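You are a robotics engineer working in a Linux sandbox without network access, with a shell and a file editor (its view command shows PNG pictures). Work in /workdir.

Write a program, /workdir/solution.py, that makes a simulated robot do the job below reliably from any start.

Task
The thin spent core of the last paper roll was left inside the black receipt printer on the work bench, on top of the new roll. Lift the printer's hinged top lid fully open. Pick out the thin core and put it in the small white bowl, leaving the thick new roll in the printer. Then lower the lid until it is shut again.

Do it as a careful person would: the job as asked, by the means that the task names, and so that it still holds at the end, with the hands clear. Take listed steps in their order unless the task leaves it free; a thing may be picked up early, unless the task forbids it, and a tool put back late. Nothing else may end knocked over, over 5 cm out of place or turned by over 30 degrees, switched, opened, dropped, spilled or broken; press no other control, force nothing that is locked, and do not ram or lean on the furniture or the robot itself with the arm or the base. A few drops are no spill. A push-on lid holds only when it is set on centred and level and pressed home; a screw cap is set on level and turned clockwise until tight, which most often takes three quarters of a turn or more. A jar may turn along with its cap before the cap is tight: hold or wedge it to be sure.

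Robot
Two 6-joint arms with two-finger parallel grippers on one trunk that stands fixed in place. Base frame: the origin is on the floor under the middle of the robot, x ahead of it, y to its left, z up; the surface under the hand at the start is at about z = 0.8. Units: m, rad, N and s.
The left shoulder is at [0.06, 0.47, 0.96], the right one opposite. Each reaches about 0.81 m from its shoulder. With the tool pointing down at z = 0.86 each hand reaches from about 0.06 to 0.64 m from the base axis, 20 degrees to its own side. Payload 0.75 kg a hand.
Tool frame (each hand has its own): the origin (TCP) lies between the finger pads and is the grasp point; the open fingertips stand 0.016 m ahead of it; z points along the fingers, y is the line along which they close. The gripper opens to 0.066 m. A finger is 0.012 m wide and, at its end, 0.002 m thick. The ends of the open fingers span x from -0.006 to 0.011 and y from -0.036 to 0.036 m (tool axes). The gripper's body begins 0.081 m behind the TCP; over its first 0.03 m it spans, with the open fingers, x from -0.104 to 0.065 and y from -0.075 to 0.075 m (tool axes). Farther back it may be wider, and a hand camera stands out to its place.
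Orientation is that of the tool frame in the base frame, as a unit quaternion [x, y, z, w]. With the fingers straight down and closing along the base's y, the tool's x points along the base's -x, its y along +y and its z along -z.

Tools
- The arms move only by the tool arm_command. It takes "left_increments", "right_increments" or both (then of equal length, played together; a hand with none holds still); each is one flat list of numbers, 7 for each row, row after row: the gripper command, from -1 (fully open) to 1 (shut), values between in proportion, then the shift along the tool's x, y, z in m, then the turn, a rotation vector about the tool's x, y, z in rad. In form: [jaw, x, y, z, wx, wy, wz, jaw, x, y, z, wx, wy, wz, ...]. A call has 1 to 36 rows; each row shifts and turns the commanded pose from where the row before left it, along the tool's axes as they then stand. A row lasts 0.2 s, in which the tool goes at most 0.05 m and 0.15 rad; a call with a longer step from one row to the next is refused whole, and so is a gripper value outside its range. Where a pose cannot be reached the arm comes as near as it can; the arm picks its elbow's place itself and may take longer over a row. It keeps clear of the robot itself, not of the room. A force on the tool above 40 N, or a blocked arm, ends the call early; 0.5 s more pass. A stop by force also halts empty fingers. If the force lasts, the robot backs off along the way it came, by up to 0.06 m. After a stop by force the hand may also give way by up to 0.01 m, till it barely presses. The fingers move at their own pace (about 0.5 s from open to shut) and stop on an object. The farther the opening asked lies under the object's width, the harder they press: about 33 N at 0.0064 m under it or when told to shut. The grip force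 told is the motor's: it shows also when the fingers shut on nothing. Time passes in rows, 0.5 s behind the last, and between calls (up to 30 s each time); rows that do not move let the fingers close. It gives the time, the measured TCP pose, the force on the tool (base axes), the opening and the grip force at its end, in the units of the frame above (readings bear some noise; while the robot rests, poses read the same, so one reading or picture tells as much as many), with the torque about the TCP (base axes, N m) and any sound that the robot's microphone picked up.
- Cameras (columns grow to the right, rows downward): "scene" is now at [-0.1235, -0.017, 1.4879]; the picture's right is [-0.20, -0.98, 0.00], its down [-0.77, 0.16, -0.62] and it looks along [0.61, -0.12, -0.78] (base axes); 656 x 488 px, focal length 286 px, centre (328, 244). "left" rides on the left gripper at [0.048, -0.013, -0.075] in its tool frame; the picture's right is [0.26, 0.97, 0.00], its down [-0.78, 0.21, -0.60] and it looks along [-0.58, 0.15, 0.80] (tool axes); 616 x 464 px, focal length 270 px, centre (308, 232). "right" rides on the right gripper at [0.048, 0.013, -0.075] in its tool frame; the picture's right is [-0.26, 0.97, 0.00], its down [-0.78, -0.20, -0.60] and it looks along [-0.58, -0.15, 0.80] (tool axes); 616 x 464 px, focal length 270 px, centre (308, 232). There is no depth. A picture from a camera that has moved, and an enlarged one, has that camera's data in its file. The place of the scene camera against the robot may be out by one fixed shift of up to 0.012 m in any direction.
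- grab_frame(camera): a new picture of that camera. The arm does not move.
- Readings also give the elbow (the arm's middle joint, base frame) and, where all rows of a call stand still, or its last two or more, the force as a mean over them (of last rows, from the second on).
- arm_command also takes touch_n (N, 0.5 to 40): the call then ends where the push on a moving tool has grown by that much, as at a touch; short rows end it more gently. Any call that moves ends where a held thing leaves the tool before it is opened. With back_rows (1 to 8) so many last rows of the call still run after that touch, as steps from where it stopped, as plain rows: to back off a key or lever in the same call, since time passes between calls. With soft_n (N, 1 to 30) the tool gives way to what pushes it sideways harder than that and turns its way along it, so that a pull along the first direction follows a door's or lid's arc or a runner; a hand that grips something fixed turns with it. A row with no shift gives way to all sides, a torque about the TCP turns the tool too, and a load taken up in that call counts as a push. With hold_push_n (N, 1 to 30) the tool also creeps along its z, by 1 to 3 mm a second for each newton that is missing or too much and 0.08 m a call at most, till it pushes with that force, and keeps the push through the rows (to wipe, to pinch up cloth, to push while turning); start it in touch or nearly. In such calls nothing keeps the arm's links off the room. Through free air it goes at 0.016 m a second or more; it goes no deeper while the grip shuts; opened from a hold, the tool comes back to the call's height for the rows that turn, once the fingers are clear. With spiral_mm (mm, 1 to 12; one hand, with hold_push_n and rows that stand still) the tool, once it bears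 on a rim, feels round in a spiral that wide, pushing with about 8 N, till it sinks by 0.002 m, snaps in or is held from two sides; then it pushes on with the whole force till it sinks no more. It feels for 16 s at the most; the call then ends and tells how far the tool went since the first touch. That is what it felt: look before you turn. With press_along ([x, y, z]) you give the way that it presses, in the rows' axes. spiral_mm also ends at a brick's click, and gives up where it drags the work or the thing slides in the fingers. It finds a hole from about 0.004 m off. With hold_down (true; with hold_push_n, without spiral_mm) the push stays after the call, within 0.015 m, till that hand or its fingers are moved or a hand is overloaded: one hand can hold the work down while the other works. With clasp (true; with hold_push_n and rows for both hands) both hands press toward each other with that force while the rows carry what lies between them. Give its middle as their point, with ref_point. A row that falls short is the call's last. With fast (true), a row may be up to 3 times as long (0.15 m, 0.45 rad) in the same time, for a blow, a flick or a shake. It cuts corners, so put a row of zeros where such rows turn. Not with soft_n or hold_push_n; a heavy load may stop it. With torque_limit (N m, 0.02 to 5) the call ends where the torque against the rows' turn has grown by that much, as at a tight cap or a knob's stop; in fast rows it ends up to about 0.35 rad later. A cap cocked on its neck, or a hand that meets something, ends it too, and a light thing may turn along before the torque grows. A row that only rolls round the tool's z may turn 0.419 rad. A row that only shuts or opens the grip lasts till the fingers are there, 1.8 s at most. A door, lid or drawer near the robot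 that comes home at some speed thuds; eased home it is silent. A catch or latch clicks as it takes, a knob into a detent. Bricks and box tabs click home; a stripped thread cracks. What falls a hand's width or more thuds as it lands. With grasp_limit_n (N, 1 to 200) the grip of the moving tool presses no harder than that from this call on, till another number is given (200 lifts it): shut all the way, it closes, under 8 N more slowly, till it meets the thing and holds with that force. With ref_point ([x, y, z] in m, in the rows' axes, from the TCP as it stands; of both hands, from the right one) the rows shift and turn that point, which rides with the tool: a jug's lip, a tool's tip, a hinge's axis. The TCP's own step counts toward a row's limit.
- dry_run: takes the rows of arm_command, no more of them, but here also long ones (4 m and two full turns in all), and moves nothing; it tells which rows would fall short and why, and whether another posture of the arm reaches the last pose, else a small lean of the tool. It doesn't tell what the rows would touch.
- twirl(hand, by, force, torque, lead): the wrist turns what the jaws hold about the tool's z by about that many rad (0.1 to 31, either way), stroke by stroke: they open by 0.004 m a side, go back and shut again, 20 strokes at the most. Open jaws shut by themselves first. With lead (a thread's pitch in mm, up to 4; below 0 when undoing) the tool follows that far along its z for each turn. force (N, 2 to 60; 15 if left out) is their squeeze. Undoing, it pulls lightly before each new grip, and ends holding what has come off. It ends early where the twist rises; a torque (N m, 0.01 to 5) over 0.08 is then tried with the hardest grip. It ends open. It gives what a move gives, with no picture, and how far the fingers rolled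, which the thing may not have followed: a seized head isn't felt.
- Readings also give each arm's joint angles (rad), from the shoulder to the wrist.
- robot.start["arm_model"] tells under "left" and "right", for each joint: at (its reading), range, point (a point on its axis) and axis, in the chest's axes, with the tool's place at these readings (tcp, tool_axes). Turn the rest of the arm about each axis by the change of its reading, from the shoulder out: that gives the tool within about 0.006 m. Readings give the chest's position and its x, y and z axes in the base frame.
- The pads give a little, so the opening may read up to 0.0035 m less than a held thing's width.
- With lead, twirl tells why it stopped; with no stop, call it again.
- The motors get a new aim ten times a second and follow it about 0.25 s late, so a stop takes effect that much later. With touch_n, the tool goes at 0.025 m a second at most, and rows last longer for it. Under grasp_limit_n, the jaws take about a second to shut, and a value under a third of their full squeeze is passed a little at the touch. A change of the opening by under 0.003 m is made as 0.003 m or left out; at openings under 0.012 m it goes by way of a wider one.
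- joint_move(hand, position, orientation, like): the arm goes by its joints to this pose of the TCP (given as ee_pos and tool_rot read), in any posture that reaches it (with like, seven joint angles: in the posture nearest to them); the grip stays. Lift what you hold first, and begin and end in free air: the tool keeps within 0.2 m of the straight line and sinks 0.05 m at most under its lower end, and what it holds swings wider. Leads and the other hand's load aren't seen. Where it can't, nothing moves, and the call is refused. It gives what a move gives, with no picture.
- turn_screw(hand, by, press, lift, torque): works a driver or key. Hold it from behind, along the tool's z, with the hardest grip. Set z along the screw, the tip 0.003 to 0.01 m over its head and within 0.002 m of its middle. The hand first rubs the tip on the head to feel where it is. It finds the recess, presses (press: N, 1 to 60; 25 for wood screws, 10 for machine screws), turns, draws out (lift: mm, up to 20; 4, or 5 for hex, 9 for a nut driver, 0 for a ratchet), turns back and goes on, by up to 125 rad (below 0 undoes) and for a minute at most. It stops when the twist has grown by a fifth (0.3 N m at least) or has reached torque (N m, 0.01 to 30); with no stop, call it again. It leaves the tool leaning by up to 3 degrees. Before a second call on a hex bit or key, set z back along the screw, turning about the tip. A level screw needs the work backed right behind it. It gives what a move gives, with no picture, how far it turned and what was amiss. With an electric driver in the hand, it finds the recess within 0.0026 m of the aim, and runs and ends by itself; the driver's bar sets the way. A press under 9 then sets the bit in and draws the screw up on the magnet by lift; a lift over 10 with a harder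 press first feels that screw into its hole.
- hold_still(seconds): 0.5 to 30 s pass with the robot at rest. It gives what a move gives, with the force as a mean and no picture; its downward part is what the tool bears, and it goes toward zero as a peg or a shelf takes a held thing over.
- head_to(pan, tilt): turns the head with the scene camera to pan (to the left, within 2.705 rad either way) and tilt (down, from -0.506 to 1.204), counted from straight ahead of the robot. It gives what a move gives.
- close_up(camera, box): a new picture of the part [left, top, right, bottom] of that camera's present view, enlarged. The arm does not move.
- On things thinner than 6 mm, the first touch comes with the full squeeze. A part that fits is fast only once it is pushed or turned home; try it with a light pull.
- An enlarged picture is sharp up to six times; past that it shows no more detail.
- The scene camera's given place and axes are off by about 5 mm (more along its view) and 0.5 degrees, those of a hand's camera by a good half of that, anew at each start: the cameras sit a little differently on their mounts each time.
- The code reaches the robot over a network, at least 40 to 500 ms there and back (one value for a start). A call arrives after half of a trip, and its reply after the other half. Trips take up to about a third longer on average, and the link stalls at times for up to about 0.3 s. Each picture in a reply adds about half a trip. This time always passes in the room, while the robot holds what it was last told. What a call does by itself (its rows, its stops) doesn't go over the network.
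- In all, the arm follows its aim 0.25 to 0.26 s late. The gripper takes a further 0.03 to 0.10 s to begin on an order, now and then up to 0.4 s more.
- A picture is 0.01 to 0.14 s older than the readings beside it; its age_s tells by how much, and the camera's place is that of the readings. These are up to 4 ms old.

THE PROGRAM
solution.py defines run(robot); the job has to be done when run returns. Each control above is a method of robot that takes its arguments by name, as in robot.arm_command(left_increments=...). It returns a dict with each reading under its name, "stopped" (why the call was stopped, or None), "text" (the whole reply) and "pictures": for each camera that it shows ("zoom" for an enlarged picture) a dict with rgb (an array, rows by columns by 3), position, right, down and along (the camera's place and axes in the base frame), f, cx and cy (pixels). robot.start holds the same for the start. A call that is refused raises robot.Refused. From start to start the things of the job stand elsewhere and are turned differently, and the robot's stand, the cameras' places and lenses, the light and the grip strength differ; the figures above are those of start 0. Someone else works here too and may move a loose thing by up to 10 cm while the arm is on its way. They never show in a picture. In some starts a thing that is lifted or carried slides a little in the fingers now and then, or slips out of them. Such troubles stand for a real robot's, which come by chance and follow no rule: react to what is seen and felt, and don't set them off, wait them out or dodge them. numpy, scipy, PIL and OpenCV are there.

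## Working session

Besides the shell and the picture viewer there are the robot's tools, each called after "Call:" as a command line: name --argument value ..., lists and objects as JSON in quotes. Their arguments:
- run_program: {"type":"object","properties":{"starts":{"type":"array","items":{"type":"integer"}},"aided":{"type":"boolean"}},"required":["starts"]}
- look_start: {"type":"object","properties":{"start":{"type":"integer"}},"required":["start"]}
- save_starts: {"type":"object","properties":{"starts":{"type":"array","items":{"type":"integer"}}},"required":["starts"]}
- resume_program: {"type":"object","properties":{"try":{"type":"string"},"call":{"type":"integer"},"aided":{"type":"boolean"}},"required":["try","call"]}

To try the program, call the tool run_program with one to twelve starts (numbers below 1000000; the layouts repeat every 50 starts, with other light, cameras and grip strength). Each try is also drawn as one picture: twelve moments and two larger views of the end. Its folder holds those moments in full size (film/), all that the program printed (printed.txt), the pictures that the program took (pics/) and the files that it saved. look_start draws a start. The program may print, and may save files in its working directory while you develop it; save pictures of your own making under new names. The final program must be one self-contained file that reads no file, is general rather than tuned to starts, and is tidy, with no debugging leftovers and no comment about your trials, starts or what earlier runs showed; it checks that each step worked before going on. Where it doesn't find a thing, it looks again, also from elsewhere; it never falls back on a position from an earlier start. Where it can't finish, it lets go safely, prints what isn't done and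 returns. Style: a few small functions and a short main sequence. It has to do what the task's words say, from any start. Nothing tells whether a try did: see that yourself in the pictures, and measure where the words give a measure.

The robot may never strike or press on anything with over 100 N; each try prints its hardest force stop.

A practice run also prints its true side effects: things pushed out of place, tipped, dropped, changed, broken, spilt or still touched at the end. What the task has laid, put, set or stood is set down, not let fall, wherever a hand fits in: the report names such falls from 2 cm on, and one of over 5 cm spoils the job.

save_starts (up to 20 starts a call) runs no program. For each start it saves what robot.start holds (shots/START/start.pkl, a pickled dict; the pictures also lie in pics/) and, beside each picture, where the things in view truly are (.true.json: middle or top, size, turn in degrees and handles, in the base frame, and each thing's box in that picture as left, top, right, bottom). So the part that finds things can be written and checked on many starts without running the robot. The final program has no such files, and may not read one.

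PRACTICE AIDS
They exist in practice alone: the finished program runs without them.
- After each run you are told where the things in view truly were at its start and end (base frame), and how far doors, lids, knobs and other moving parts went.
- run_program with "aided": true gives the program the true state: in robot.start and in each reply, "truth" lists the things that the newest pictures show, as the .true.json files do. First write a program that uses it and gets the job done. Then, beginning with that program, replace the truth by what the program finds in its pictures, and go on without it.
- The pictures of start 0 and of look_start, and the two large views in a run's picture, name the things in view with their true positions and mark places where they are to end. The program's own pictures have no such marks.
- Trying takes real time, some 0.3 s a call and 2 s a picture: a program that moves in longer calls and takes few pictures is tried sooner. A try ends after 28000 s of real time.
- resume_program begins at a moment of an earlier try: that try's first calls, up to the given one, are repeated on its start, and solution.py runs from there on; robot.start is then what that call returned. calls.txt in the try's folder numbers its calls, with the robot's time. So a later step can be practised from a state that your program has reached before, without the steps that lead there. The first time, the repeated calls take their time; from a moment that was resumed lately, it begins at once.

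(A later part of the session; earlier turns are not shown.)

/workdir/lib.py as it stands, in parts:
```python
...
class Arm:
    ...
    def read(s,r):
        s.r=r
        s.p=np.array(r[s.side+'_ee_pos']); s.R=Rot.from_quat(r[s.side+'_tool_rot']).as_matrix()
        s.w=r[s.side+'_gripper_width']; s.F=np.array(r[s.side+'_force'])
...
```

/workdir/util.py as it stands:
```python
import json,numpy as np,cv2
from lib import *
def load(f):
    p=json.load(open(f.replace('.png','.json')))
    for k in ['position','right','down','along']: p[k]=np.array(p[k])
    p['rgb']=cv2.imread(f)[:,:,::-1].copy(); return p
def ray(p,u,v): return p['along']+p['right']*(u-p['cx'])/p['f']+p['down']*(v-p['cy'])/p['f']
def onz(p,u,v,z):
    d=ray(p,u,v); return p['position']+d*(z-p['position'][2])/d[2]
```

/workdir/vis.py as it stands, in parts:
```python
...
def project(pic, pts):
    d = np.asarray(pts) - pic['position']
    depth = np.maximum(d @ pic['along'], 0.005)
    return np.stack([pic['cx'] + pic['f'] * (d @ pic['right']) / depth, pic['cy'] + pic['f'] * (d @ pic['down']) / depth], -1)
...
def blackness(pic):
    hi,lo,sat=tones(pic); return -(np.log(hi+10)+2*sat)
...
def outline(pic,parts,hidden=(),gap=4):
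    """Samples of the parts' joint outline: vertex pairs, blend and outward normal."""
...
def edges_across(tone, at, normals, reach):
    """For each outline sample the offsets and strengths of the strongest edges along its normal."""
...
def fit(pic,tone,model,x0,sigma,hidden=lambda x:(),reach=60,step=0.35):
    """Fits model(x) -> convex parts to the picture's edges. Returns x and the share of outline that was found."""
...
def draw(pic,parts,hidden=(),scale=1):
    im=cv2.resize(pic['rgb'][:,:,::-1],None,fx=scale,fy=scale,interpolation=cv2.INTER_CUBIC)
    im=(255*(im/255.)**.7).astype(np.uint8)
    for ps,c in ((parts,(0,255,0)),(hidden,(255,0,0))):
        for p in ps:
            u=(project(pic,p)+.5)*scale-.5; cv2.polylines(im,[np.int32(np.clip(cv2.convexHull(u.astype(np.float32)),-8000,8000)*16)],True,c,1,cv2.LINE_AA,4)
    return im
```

View /workdir/v/a.png

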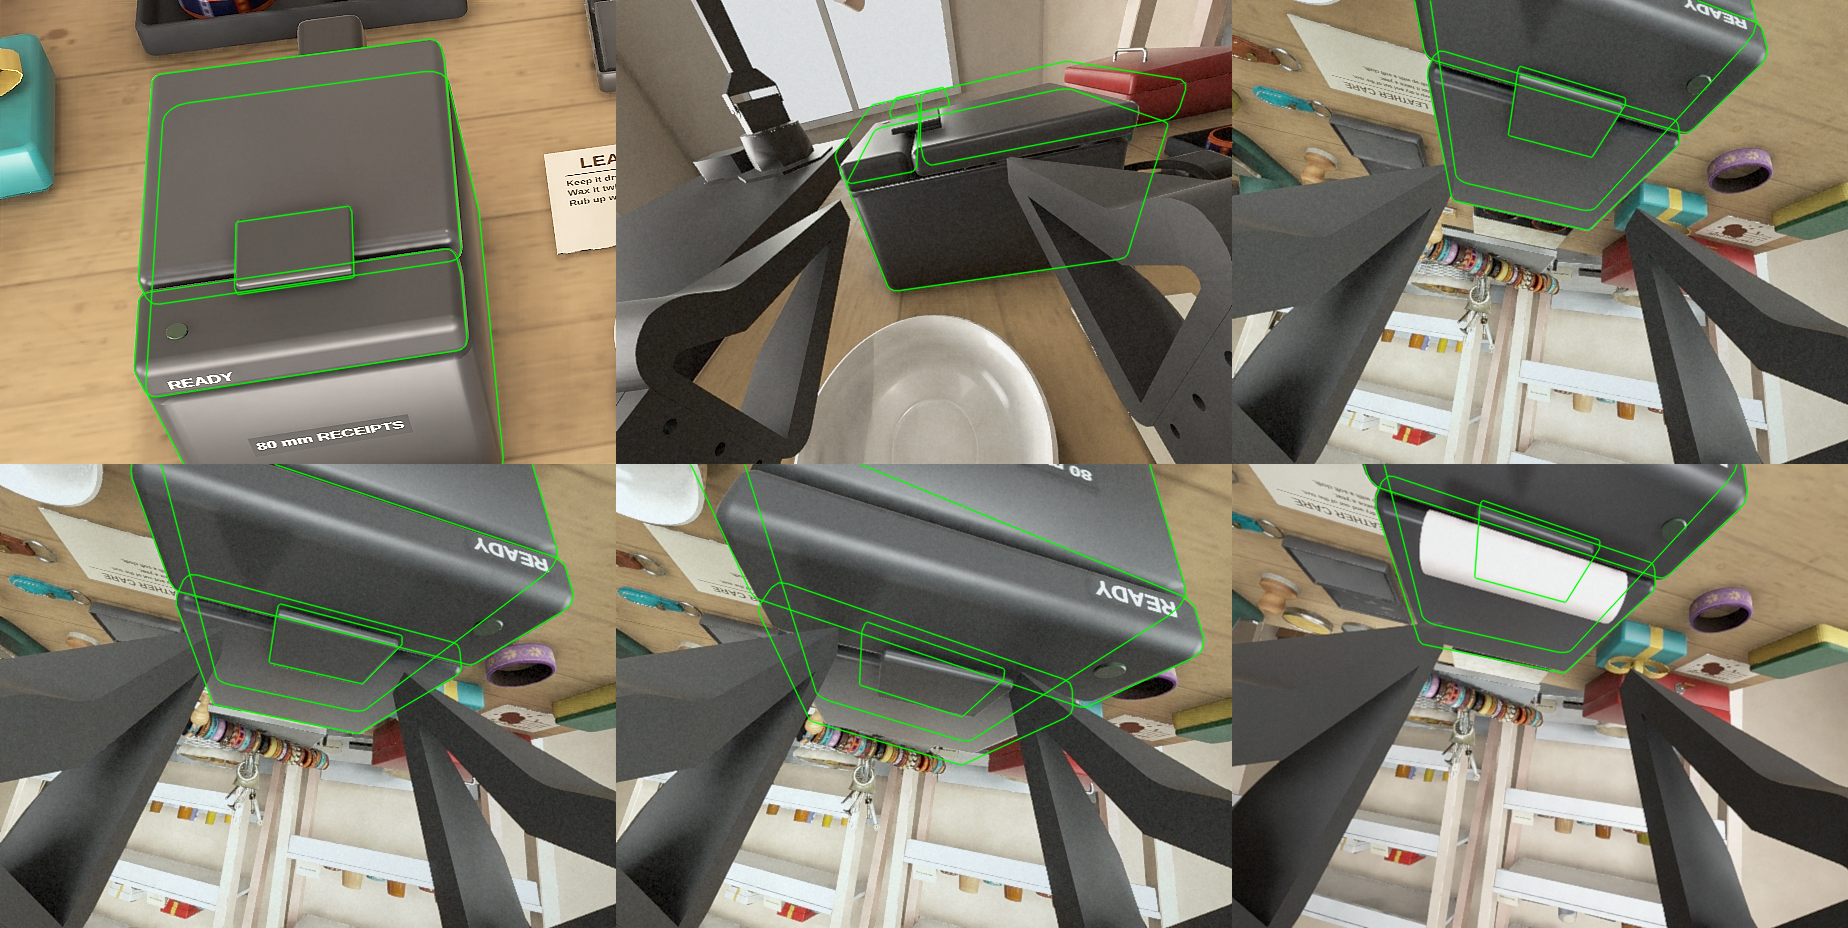

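```bash
cd /workdir
cat > an4.py <<'E'
import pickle
from util import *
from vis import *
ims=[]
for s in range(0,8):
    st=pickle.load(open(f'shots/{s}/start.pkl','rb'))
    for side in ['left']:
        pic=st['pictures'][side]; p=np.array(st[side+'_ee_pos']); R=Rot.from_quat(st[side+'_tool_rot']).as_matrix()
        print(s,(R.T@(pic['position']-p)).round(4),(R.T@pic['along']).round(3),pic['f'],pic['rgb'].shape,st[side+'_gripper_width'])
        im=cv2.resize(pic['rgb'][:,:,::-1],None,fx=3,fy=3,interpolation=cv2.INTER_CUBIC); im=(255*(im/255.)**.6).astype(np.uint8)
        row=[]
        for sg in (-1,1):
            pts=np.array([[x,sg*y,.016] for x,y in [(-.006,.033),(.006,.033),(.006,.035),(-.006,.035)]])@R.T+p
            u=(project(pic,pts)+.5)*3-.5
            cv2.polylines(im,[np.int32(u*16)],True,(0,255,0),1,cv2.LINE_AA,4)
            c=np.int32(u.mean(0)); row.append(im[c[1]-90:c[1]+130,c[0]-110:c[0]+110])
        ims.append(np.hstack(row))
cv2.imwrite('v/a.png',np.vstack([np.hstack(ims[:4]),np.hstack(ims[4:])]))
E
python3 an4.py
```

```text
0 [ 0.0486 -0.0104 -0.0751] [-0.576  0.154  0.803] 270.2 (464, 616, 3) 0.0659
1 [ 0.0481 -0.0143 -0.0748] [-0.576  0.151  0.803] 270.2 (464, 616, 3) 0.0659
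2 [ 0.0468 -0.0139 -0.0746] [-0.577  0.154  0.802] 270.2 (464, 616, 3) 0.066
3 [ 0.0496 -0.011  -0.0745] [-0.578  0.152  0.802] 270.2 (464, 616, 3) 0.0661
4 [ 0.0492 -0.0114 -0.0745] [-0.575  0.156  0.803] 270.2 (464, 616, 3) 0.066
5 [ 0.0476 -0.0152 -0.0747] [-0.575  0.153  0.803] 270.2 (464, 616, 3) 0.0659
6 [ 0.0491 -0.0148 -0.0748] [-0.579  0.151  0.801] 270.2 (464, 616, 3) 0.0661
7 [ 0.0459 -0.0114 -0.0747] [-0.575  0.153  0.804] 270.2 (464, 616, 3) 0.066
```

View /workdir/v/a.png

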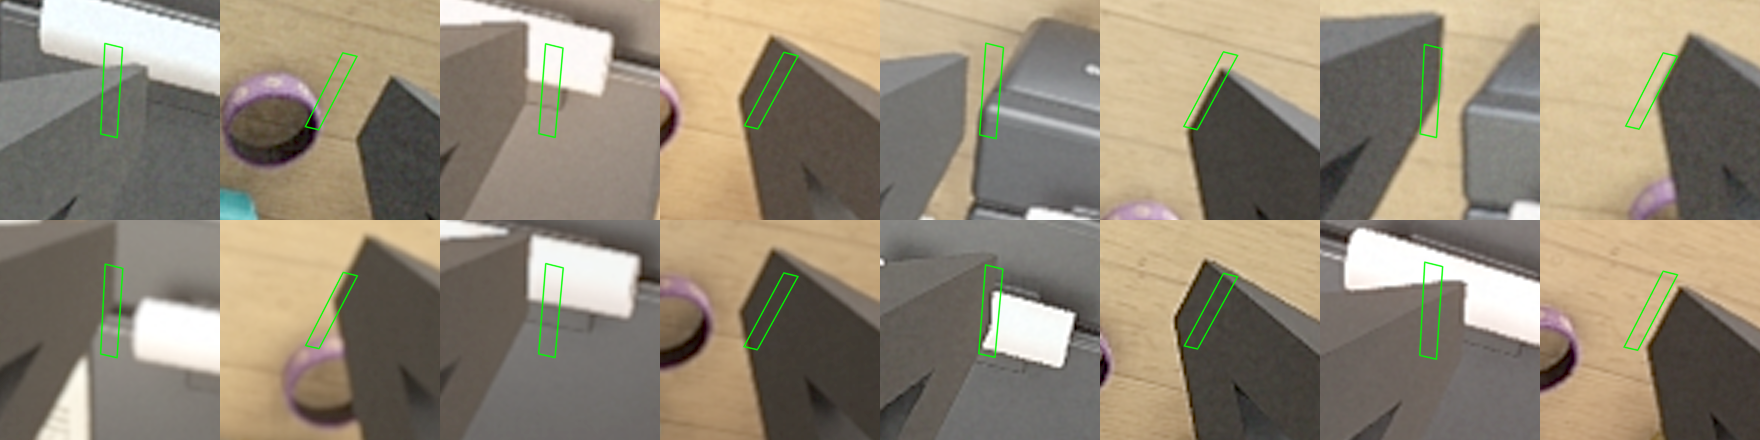

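```bash
cd /workdir; cat > an5.py <<'E'
import pickle
from util import *
from vis import *
F=dict(x0=-.004,x1=.007,z=.016,yi=0.0,yo=.002,X0=-.02,X1=.024,Yi=0.0,Yo=.014)
def tips(w,f):
    a=np.array([[x,w/2+y,f['z']] for x in (f['x0'],f['x1']) for y in (f['yi'],f['yo'])]+[[x,w/2+y,-.014] for x in (f['X0'],f['X1']) for y in (f['Yi'],f['Yo'])])
    return [a,a*[1,-1,1]]
def roots(w):
    a=np.array([[x,w/2+y,z] for x in (-.035,.035) for y in (-.004,.04) for z in (-.016,-.05)])
    return [a,a*[1,-1,1]]
items=[]
for s in range(20):
    st=pickle.load(open(f'shots/{s}/start.pkl','rb'))
    for side in ['left','right']:
        items.append((st['pictures'][side],np.array(st[side+'_ee_pos']),Rot.from_quat(st[side+'_tool_rot']).as_matrix(),st[side+'_gripper_width']))
keys=list(F); g=dict(F); sig=np.array([.002,.002,.002])
for it in range(7):
    H=np.eye(len(keys))/.01**2; b=np.zeros(len(keys)); Q=[];X=[];ims=[]
    for pic,p,R,w in items:
        model=lambda x,g=g:[(a+x)@R.T+p for a in tips(w,g)]
        hid=lambda x:[(a+x)@R.T+p for a in roots(w)]
        tone=blackness(pic)
        x,q=fit(pic,tone,model,np.zeros(3),sig,hid,reach=30); Q.append(q); X.append(x)
        i,j,t,n=outline(pic,model(x),hid(x))
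        def place(ps):
            u=project(pic,np.vstack(ps)); return u[i]+t[:,None]*(u[j]-u[i])
        at=place(model(x)); off,st=edges_across(tone,at,n,14 if it<4 else 5)
        miss=off[:,0]; ww=st[:,0]/(1+(miss/(6 if it<4 else 1.5))**2)**2/9
        Jp=np.stack([((place(model(x+e*1e-2))-at)*n).sum(1)/1e-2 for e in np.diag(sig)],1)
        Jg=np.stack([((place(model(x,{**g,kk:g[kk]+1e-4}))-at)*n).sum(1)/1e-4 for kk in keys],1)
        A=np.linalg.inv(Jp.T@(Jp*ww[:,None])+np.eye(3)); B=Jg.T@(Jp*ww[:,None])
        H+=Jg.T@(Jg*ww[:,None])-B@A@B.T; b+=Jg.T@(ww*miss)-B@A@(Jp.T@(ww*miss)-x/sig)
        ims.append(draw(pic,model(x),hid(x))[100:400])
    for k in ['z','yi']: H[keys.index(k),keys.index(k)]+=1e10
    for k,v in zip(keys,np.linalg.solve(H,b)): g[k]+=v
    print(np.mean(Q).round(3),{k:round(float(v)*1000,1) for k,v in g.items()},np.mean(X,0)*1e3,np.std(X,0)*1e3)
print(np.round(Q,2))
cv2.imwrite('v/a.png',np.vstack([np.hstack(ims[0:3]),np.hstack(ims[3:6])]))
E
python3 an5.py
```

```text
0.186 {'x0': -1.4, 'x1': 7.9, 'z': 16.0, 'yi': 0.0, 'yo': 2.0, 'X0': -16.9, 'X1': 20.7, 'Yi': 1.8, 'Yo': 14.0} [ 0.0325  0.0511 -0.3611] [0.8256 1.6604 0.8512]
0.322 {'x0': -1.2, 'x1': 8.2, 'z': 16.0, 'yi': -0.0, 'yo': -6.0, 'X0': -11.9, 'X1': 16.5, 'Yi': 2.6, 'Yo': 10.3} [ 0.4149 -0.0114 -0.2747] [1.4994 1.5633 1.0683]
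0.196 {'x0': -0.9, 'x1': 8.3, 'z': 16.0, 'yi': -0.0, 'yo': -3.3, 'X0': -17.2, 'X1': 16.6, 'Yi': 5.3, 'Yo': 5.7} [ 0.0869  0.1682 -0.4591] [1.6119 1.7309 0.7147]
0.389 {'x0': -1.0, 'x1': 8.2, 'z': 16.0, 'yi': 0.0, 'yo': -1.4, 'X0': -13.6, 'X1': 17.1, 'Yi': 2.3, 'Yo': 3.6} [ 0.1193 -0.3197 -0.9447] [1.9233 2.1    0.9223]
0.646 {'x0': -1.2, 'x1': 8.3, 'z': 16.0, 'yi': 0.0, 'yo': -0.6, 'X0': -12.2, 'X1': 16.2, 'Yi': 2.2, 'Yo': 7.8} [ 0.4965 -0.1786 -1.3607] [2.2066 1.8761 1.6257]
0.69 {'x0': -1.1, 'x1': 8.5, 'z': 16.0, 'yi': 0.0, 'yo': -0.2, 'X0': -12.0, 'X1': 15.8, 'Yi': 2.6, 'Yo': 10.3} [ 0.4408 -0.2222 -0.8137] [2.0812 1.7112 1.5391]
0.711 {'x0': -1.0, 'x1': 8.7, 'z': 16.0, 'yi': 0.0, 'yo': -0.1, 'X0': -11.8, 'X1': 15.7, 'Yi': 2.7, 'Yo': 11.0} [ 0.2401 -0.2094 -0.4007] [2.1151 1.7057 1.7272]
[0.22 0.89 0.58 0.79 0.53 0.85 0.82 0.95 0.55 0.61 0.59 0.86 0.7  0.91 0.66 0.92 0.64 0.61 0.77 0.91 0.64 0.84 0.76 0.89 0.85 0.55 0.18 0.91 0.8  0.92 0.88
 0.91 0.6  0.78 0.62 0.91 0.05 0.35 0.72 0.94]
```

View /workdir/v/a.png

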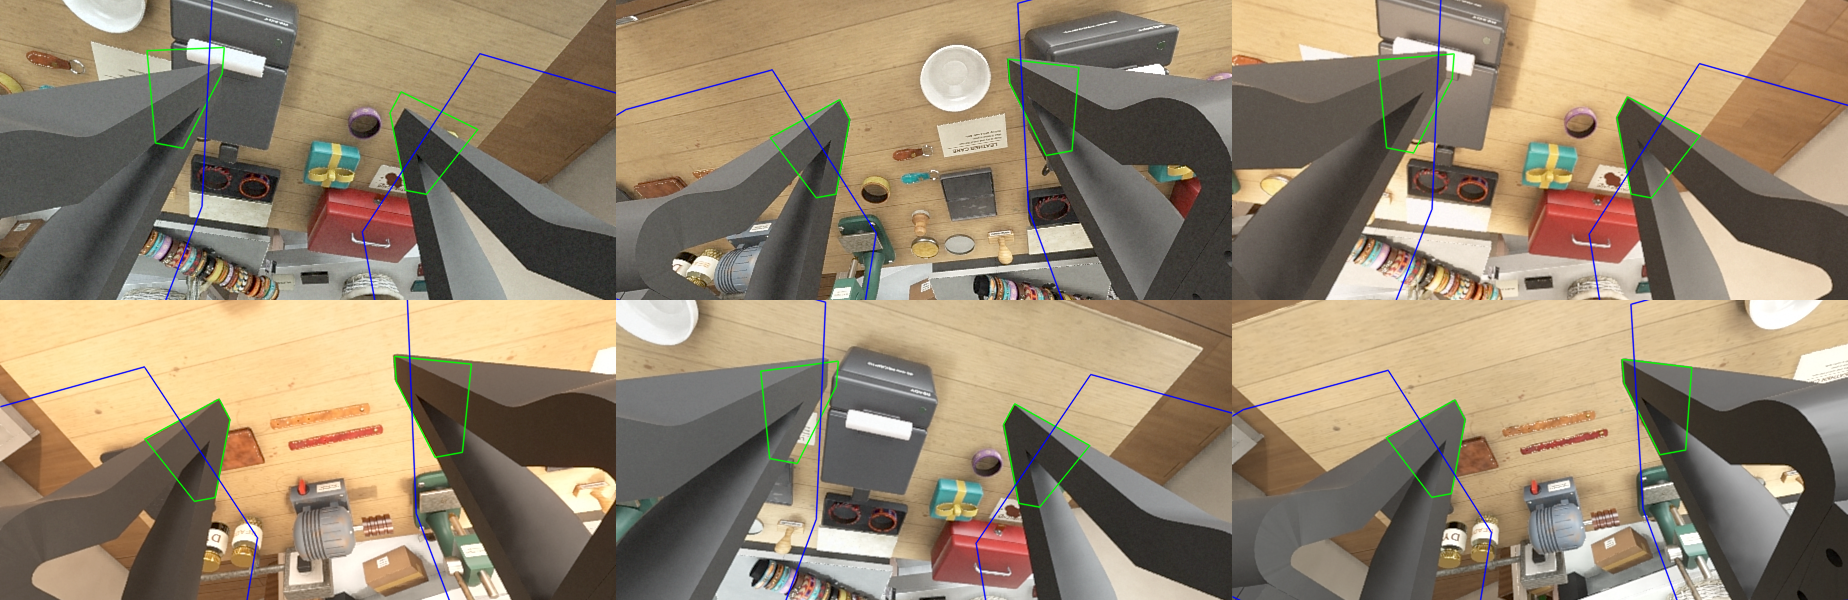

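```bash
cd /workdir; python3 - <<'E'
s=open('an5.py').read()
a=s.index('F=dict'); b=s.index('items=[]')
s=s[:a]+'''F=dict(x0=-.001,x1=.0085,z=.016,yi=0.0,yo=.002,X0=-.015,X1=.019,Yi=0.003,Yo=.014,dx=0.,dX=0.)
def tips(w,f):
    return [np.array([[x+s*f['dx'],s*(w/2+y),f['z']] for x in (f['x0'],f['x1']) for y in (f['yi'],f['yo'])]+[[x+s*f['dX'],s*(w/2+y),-.024] for x in (f['X0'],f['X1']) for y in (f['Yi'],f['Yo'])]) for s in (1,-1)]
def roots(w):
    return [np.array([[x,s*(w/2+y),z] for x in (-.017,.021) for y in (.003,.016) for z in (-.024,-.05)]) for s in (1,-1)]
'''+s[b:]
s=s.replace("['z','yi']","['z','yi','yo']").replace("range(7)","range(8)")
open('an5.py','w').write(s)
E
python3 an5.py
```

```text
0.551 {'x0': -0.8, 'x1': 8.4, 'z': 16.0, 'yi': 0.0, 'yo': 2.0, 'X0': -13.8, 'X1': 17.3, 'Yi': 2.9, 'Yo': 17.6, 'dx': -0.1, 'dX': -0.0} [ 0.0768 -0.295  -1.702 ] [2.6159 1.9695 2.2374]
0.706 {'x0': -0.7, 'x1': 8.5, 'z': 16.0, 'yi': 0.0, 'yo': 2.0, 'X0': -14.0, 'X1': 16.9, 'Yi': 3.1, 'Yo': 18.9, 'dx': -0.1, 'dX': 0.0} [ 0.0693 -0.2452 -0.9649] [2.84   2.0524 2.6638]
0.713 {'x0': -0.7, 'x1': 8.5, 'z': 16.0, 'yi': 0.0, 'yo': 2.0, 'X0': -14.0, 'X1': 16.9, 'Yi': 3.1, 'Yo': 19.0, 'dx': -0.1, 'dX': 0.0} [ 0.019  -0.2491 -0.8627] [2.8569 2.0494 2.659 ]
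0.715 {'x0': -0.7, 'x1': 8.5, 'z': 16.0, 'yi': 0.0, 'yo': 2.0, 'X0': -14.0, 'X1': 16.8, 'Yi': 3.1, 'Yo': 19.1, 'dx': -0.1, 'dX': 0.0} [ 0.0176 -0.2483 -0.8489] [2.8576 2.0485 2.6567]
0.714 {'x0': -0.9, 'x1': 8.4, 'z': 16.0, 'yi': 0.0, 'yo': 2.0, 'X0': -14.7, 'X1': 16.5, 'Yi': 3.5, 'Yo': 19.9, 'dx': -0.0, 'dX': 0.1} [-0.0038 -0.2755 -0.7922] [2.8245 2.0494 2.604 ]
0.726 {'x0': -0.8, 'x1': 8.5, 'z': 16.0, 'yi': 0.0, 'yo': 2.0, 'X0': -14.8, 'X1': 16.5, 'Yi': 3.7, 'Yo': 20.1, 'dx': -0.0, 'dX': 0.1} [ 0.0468 -0.2384 -0.7673] [2.8757 2.0458 2.6923]
0.724 {'x0': -0.9, 'x1': 8.4, 'z': 16.0, 'yi': 0.0, 'yo': 2.0, 'X0': -15.0, 'X1': 16.4, 'Yi': 3.7, 'Yo': 20.2, 'dx': 0.0, 'dX': 0.1} [-0.0426 -0.2846 -0.6208] [2.8406 2.0417 2.6148]
0.724 {'x0': -0.9, 'x1': 8.4, 'z': 16.0, 'yi': 0.0, 'yo': 2.0, 'X0': -15.1, 'X1': 16.4, 'Yi': 3.8, 'Yo': 20.2, 'dx': 0.0, 'dX': 0.1} [ 0.0001 -0.2854 -0.6118] [2.8425 2.0408 2.6107]
[0.62 0.64 0.68 0.75 0.84 0.87 0.82 0.93 0.65 0.87 0.65 0.78 0.56 0.88 0.59 0.83 0.73 0.59 0.79 0.94 0.54 0.57 0.75 0.65 0.77 0.46 0.76 0.69 0.81 0.9  0.8
 0.89 0.59 0.55 0.66 0.65 0.66 0.69 0.64 0.92]
```

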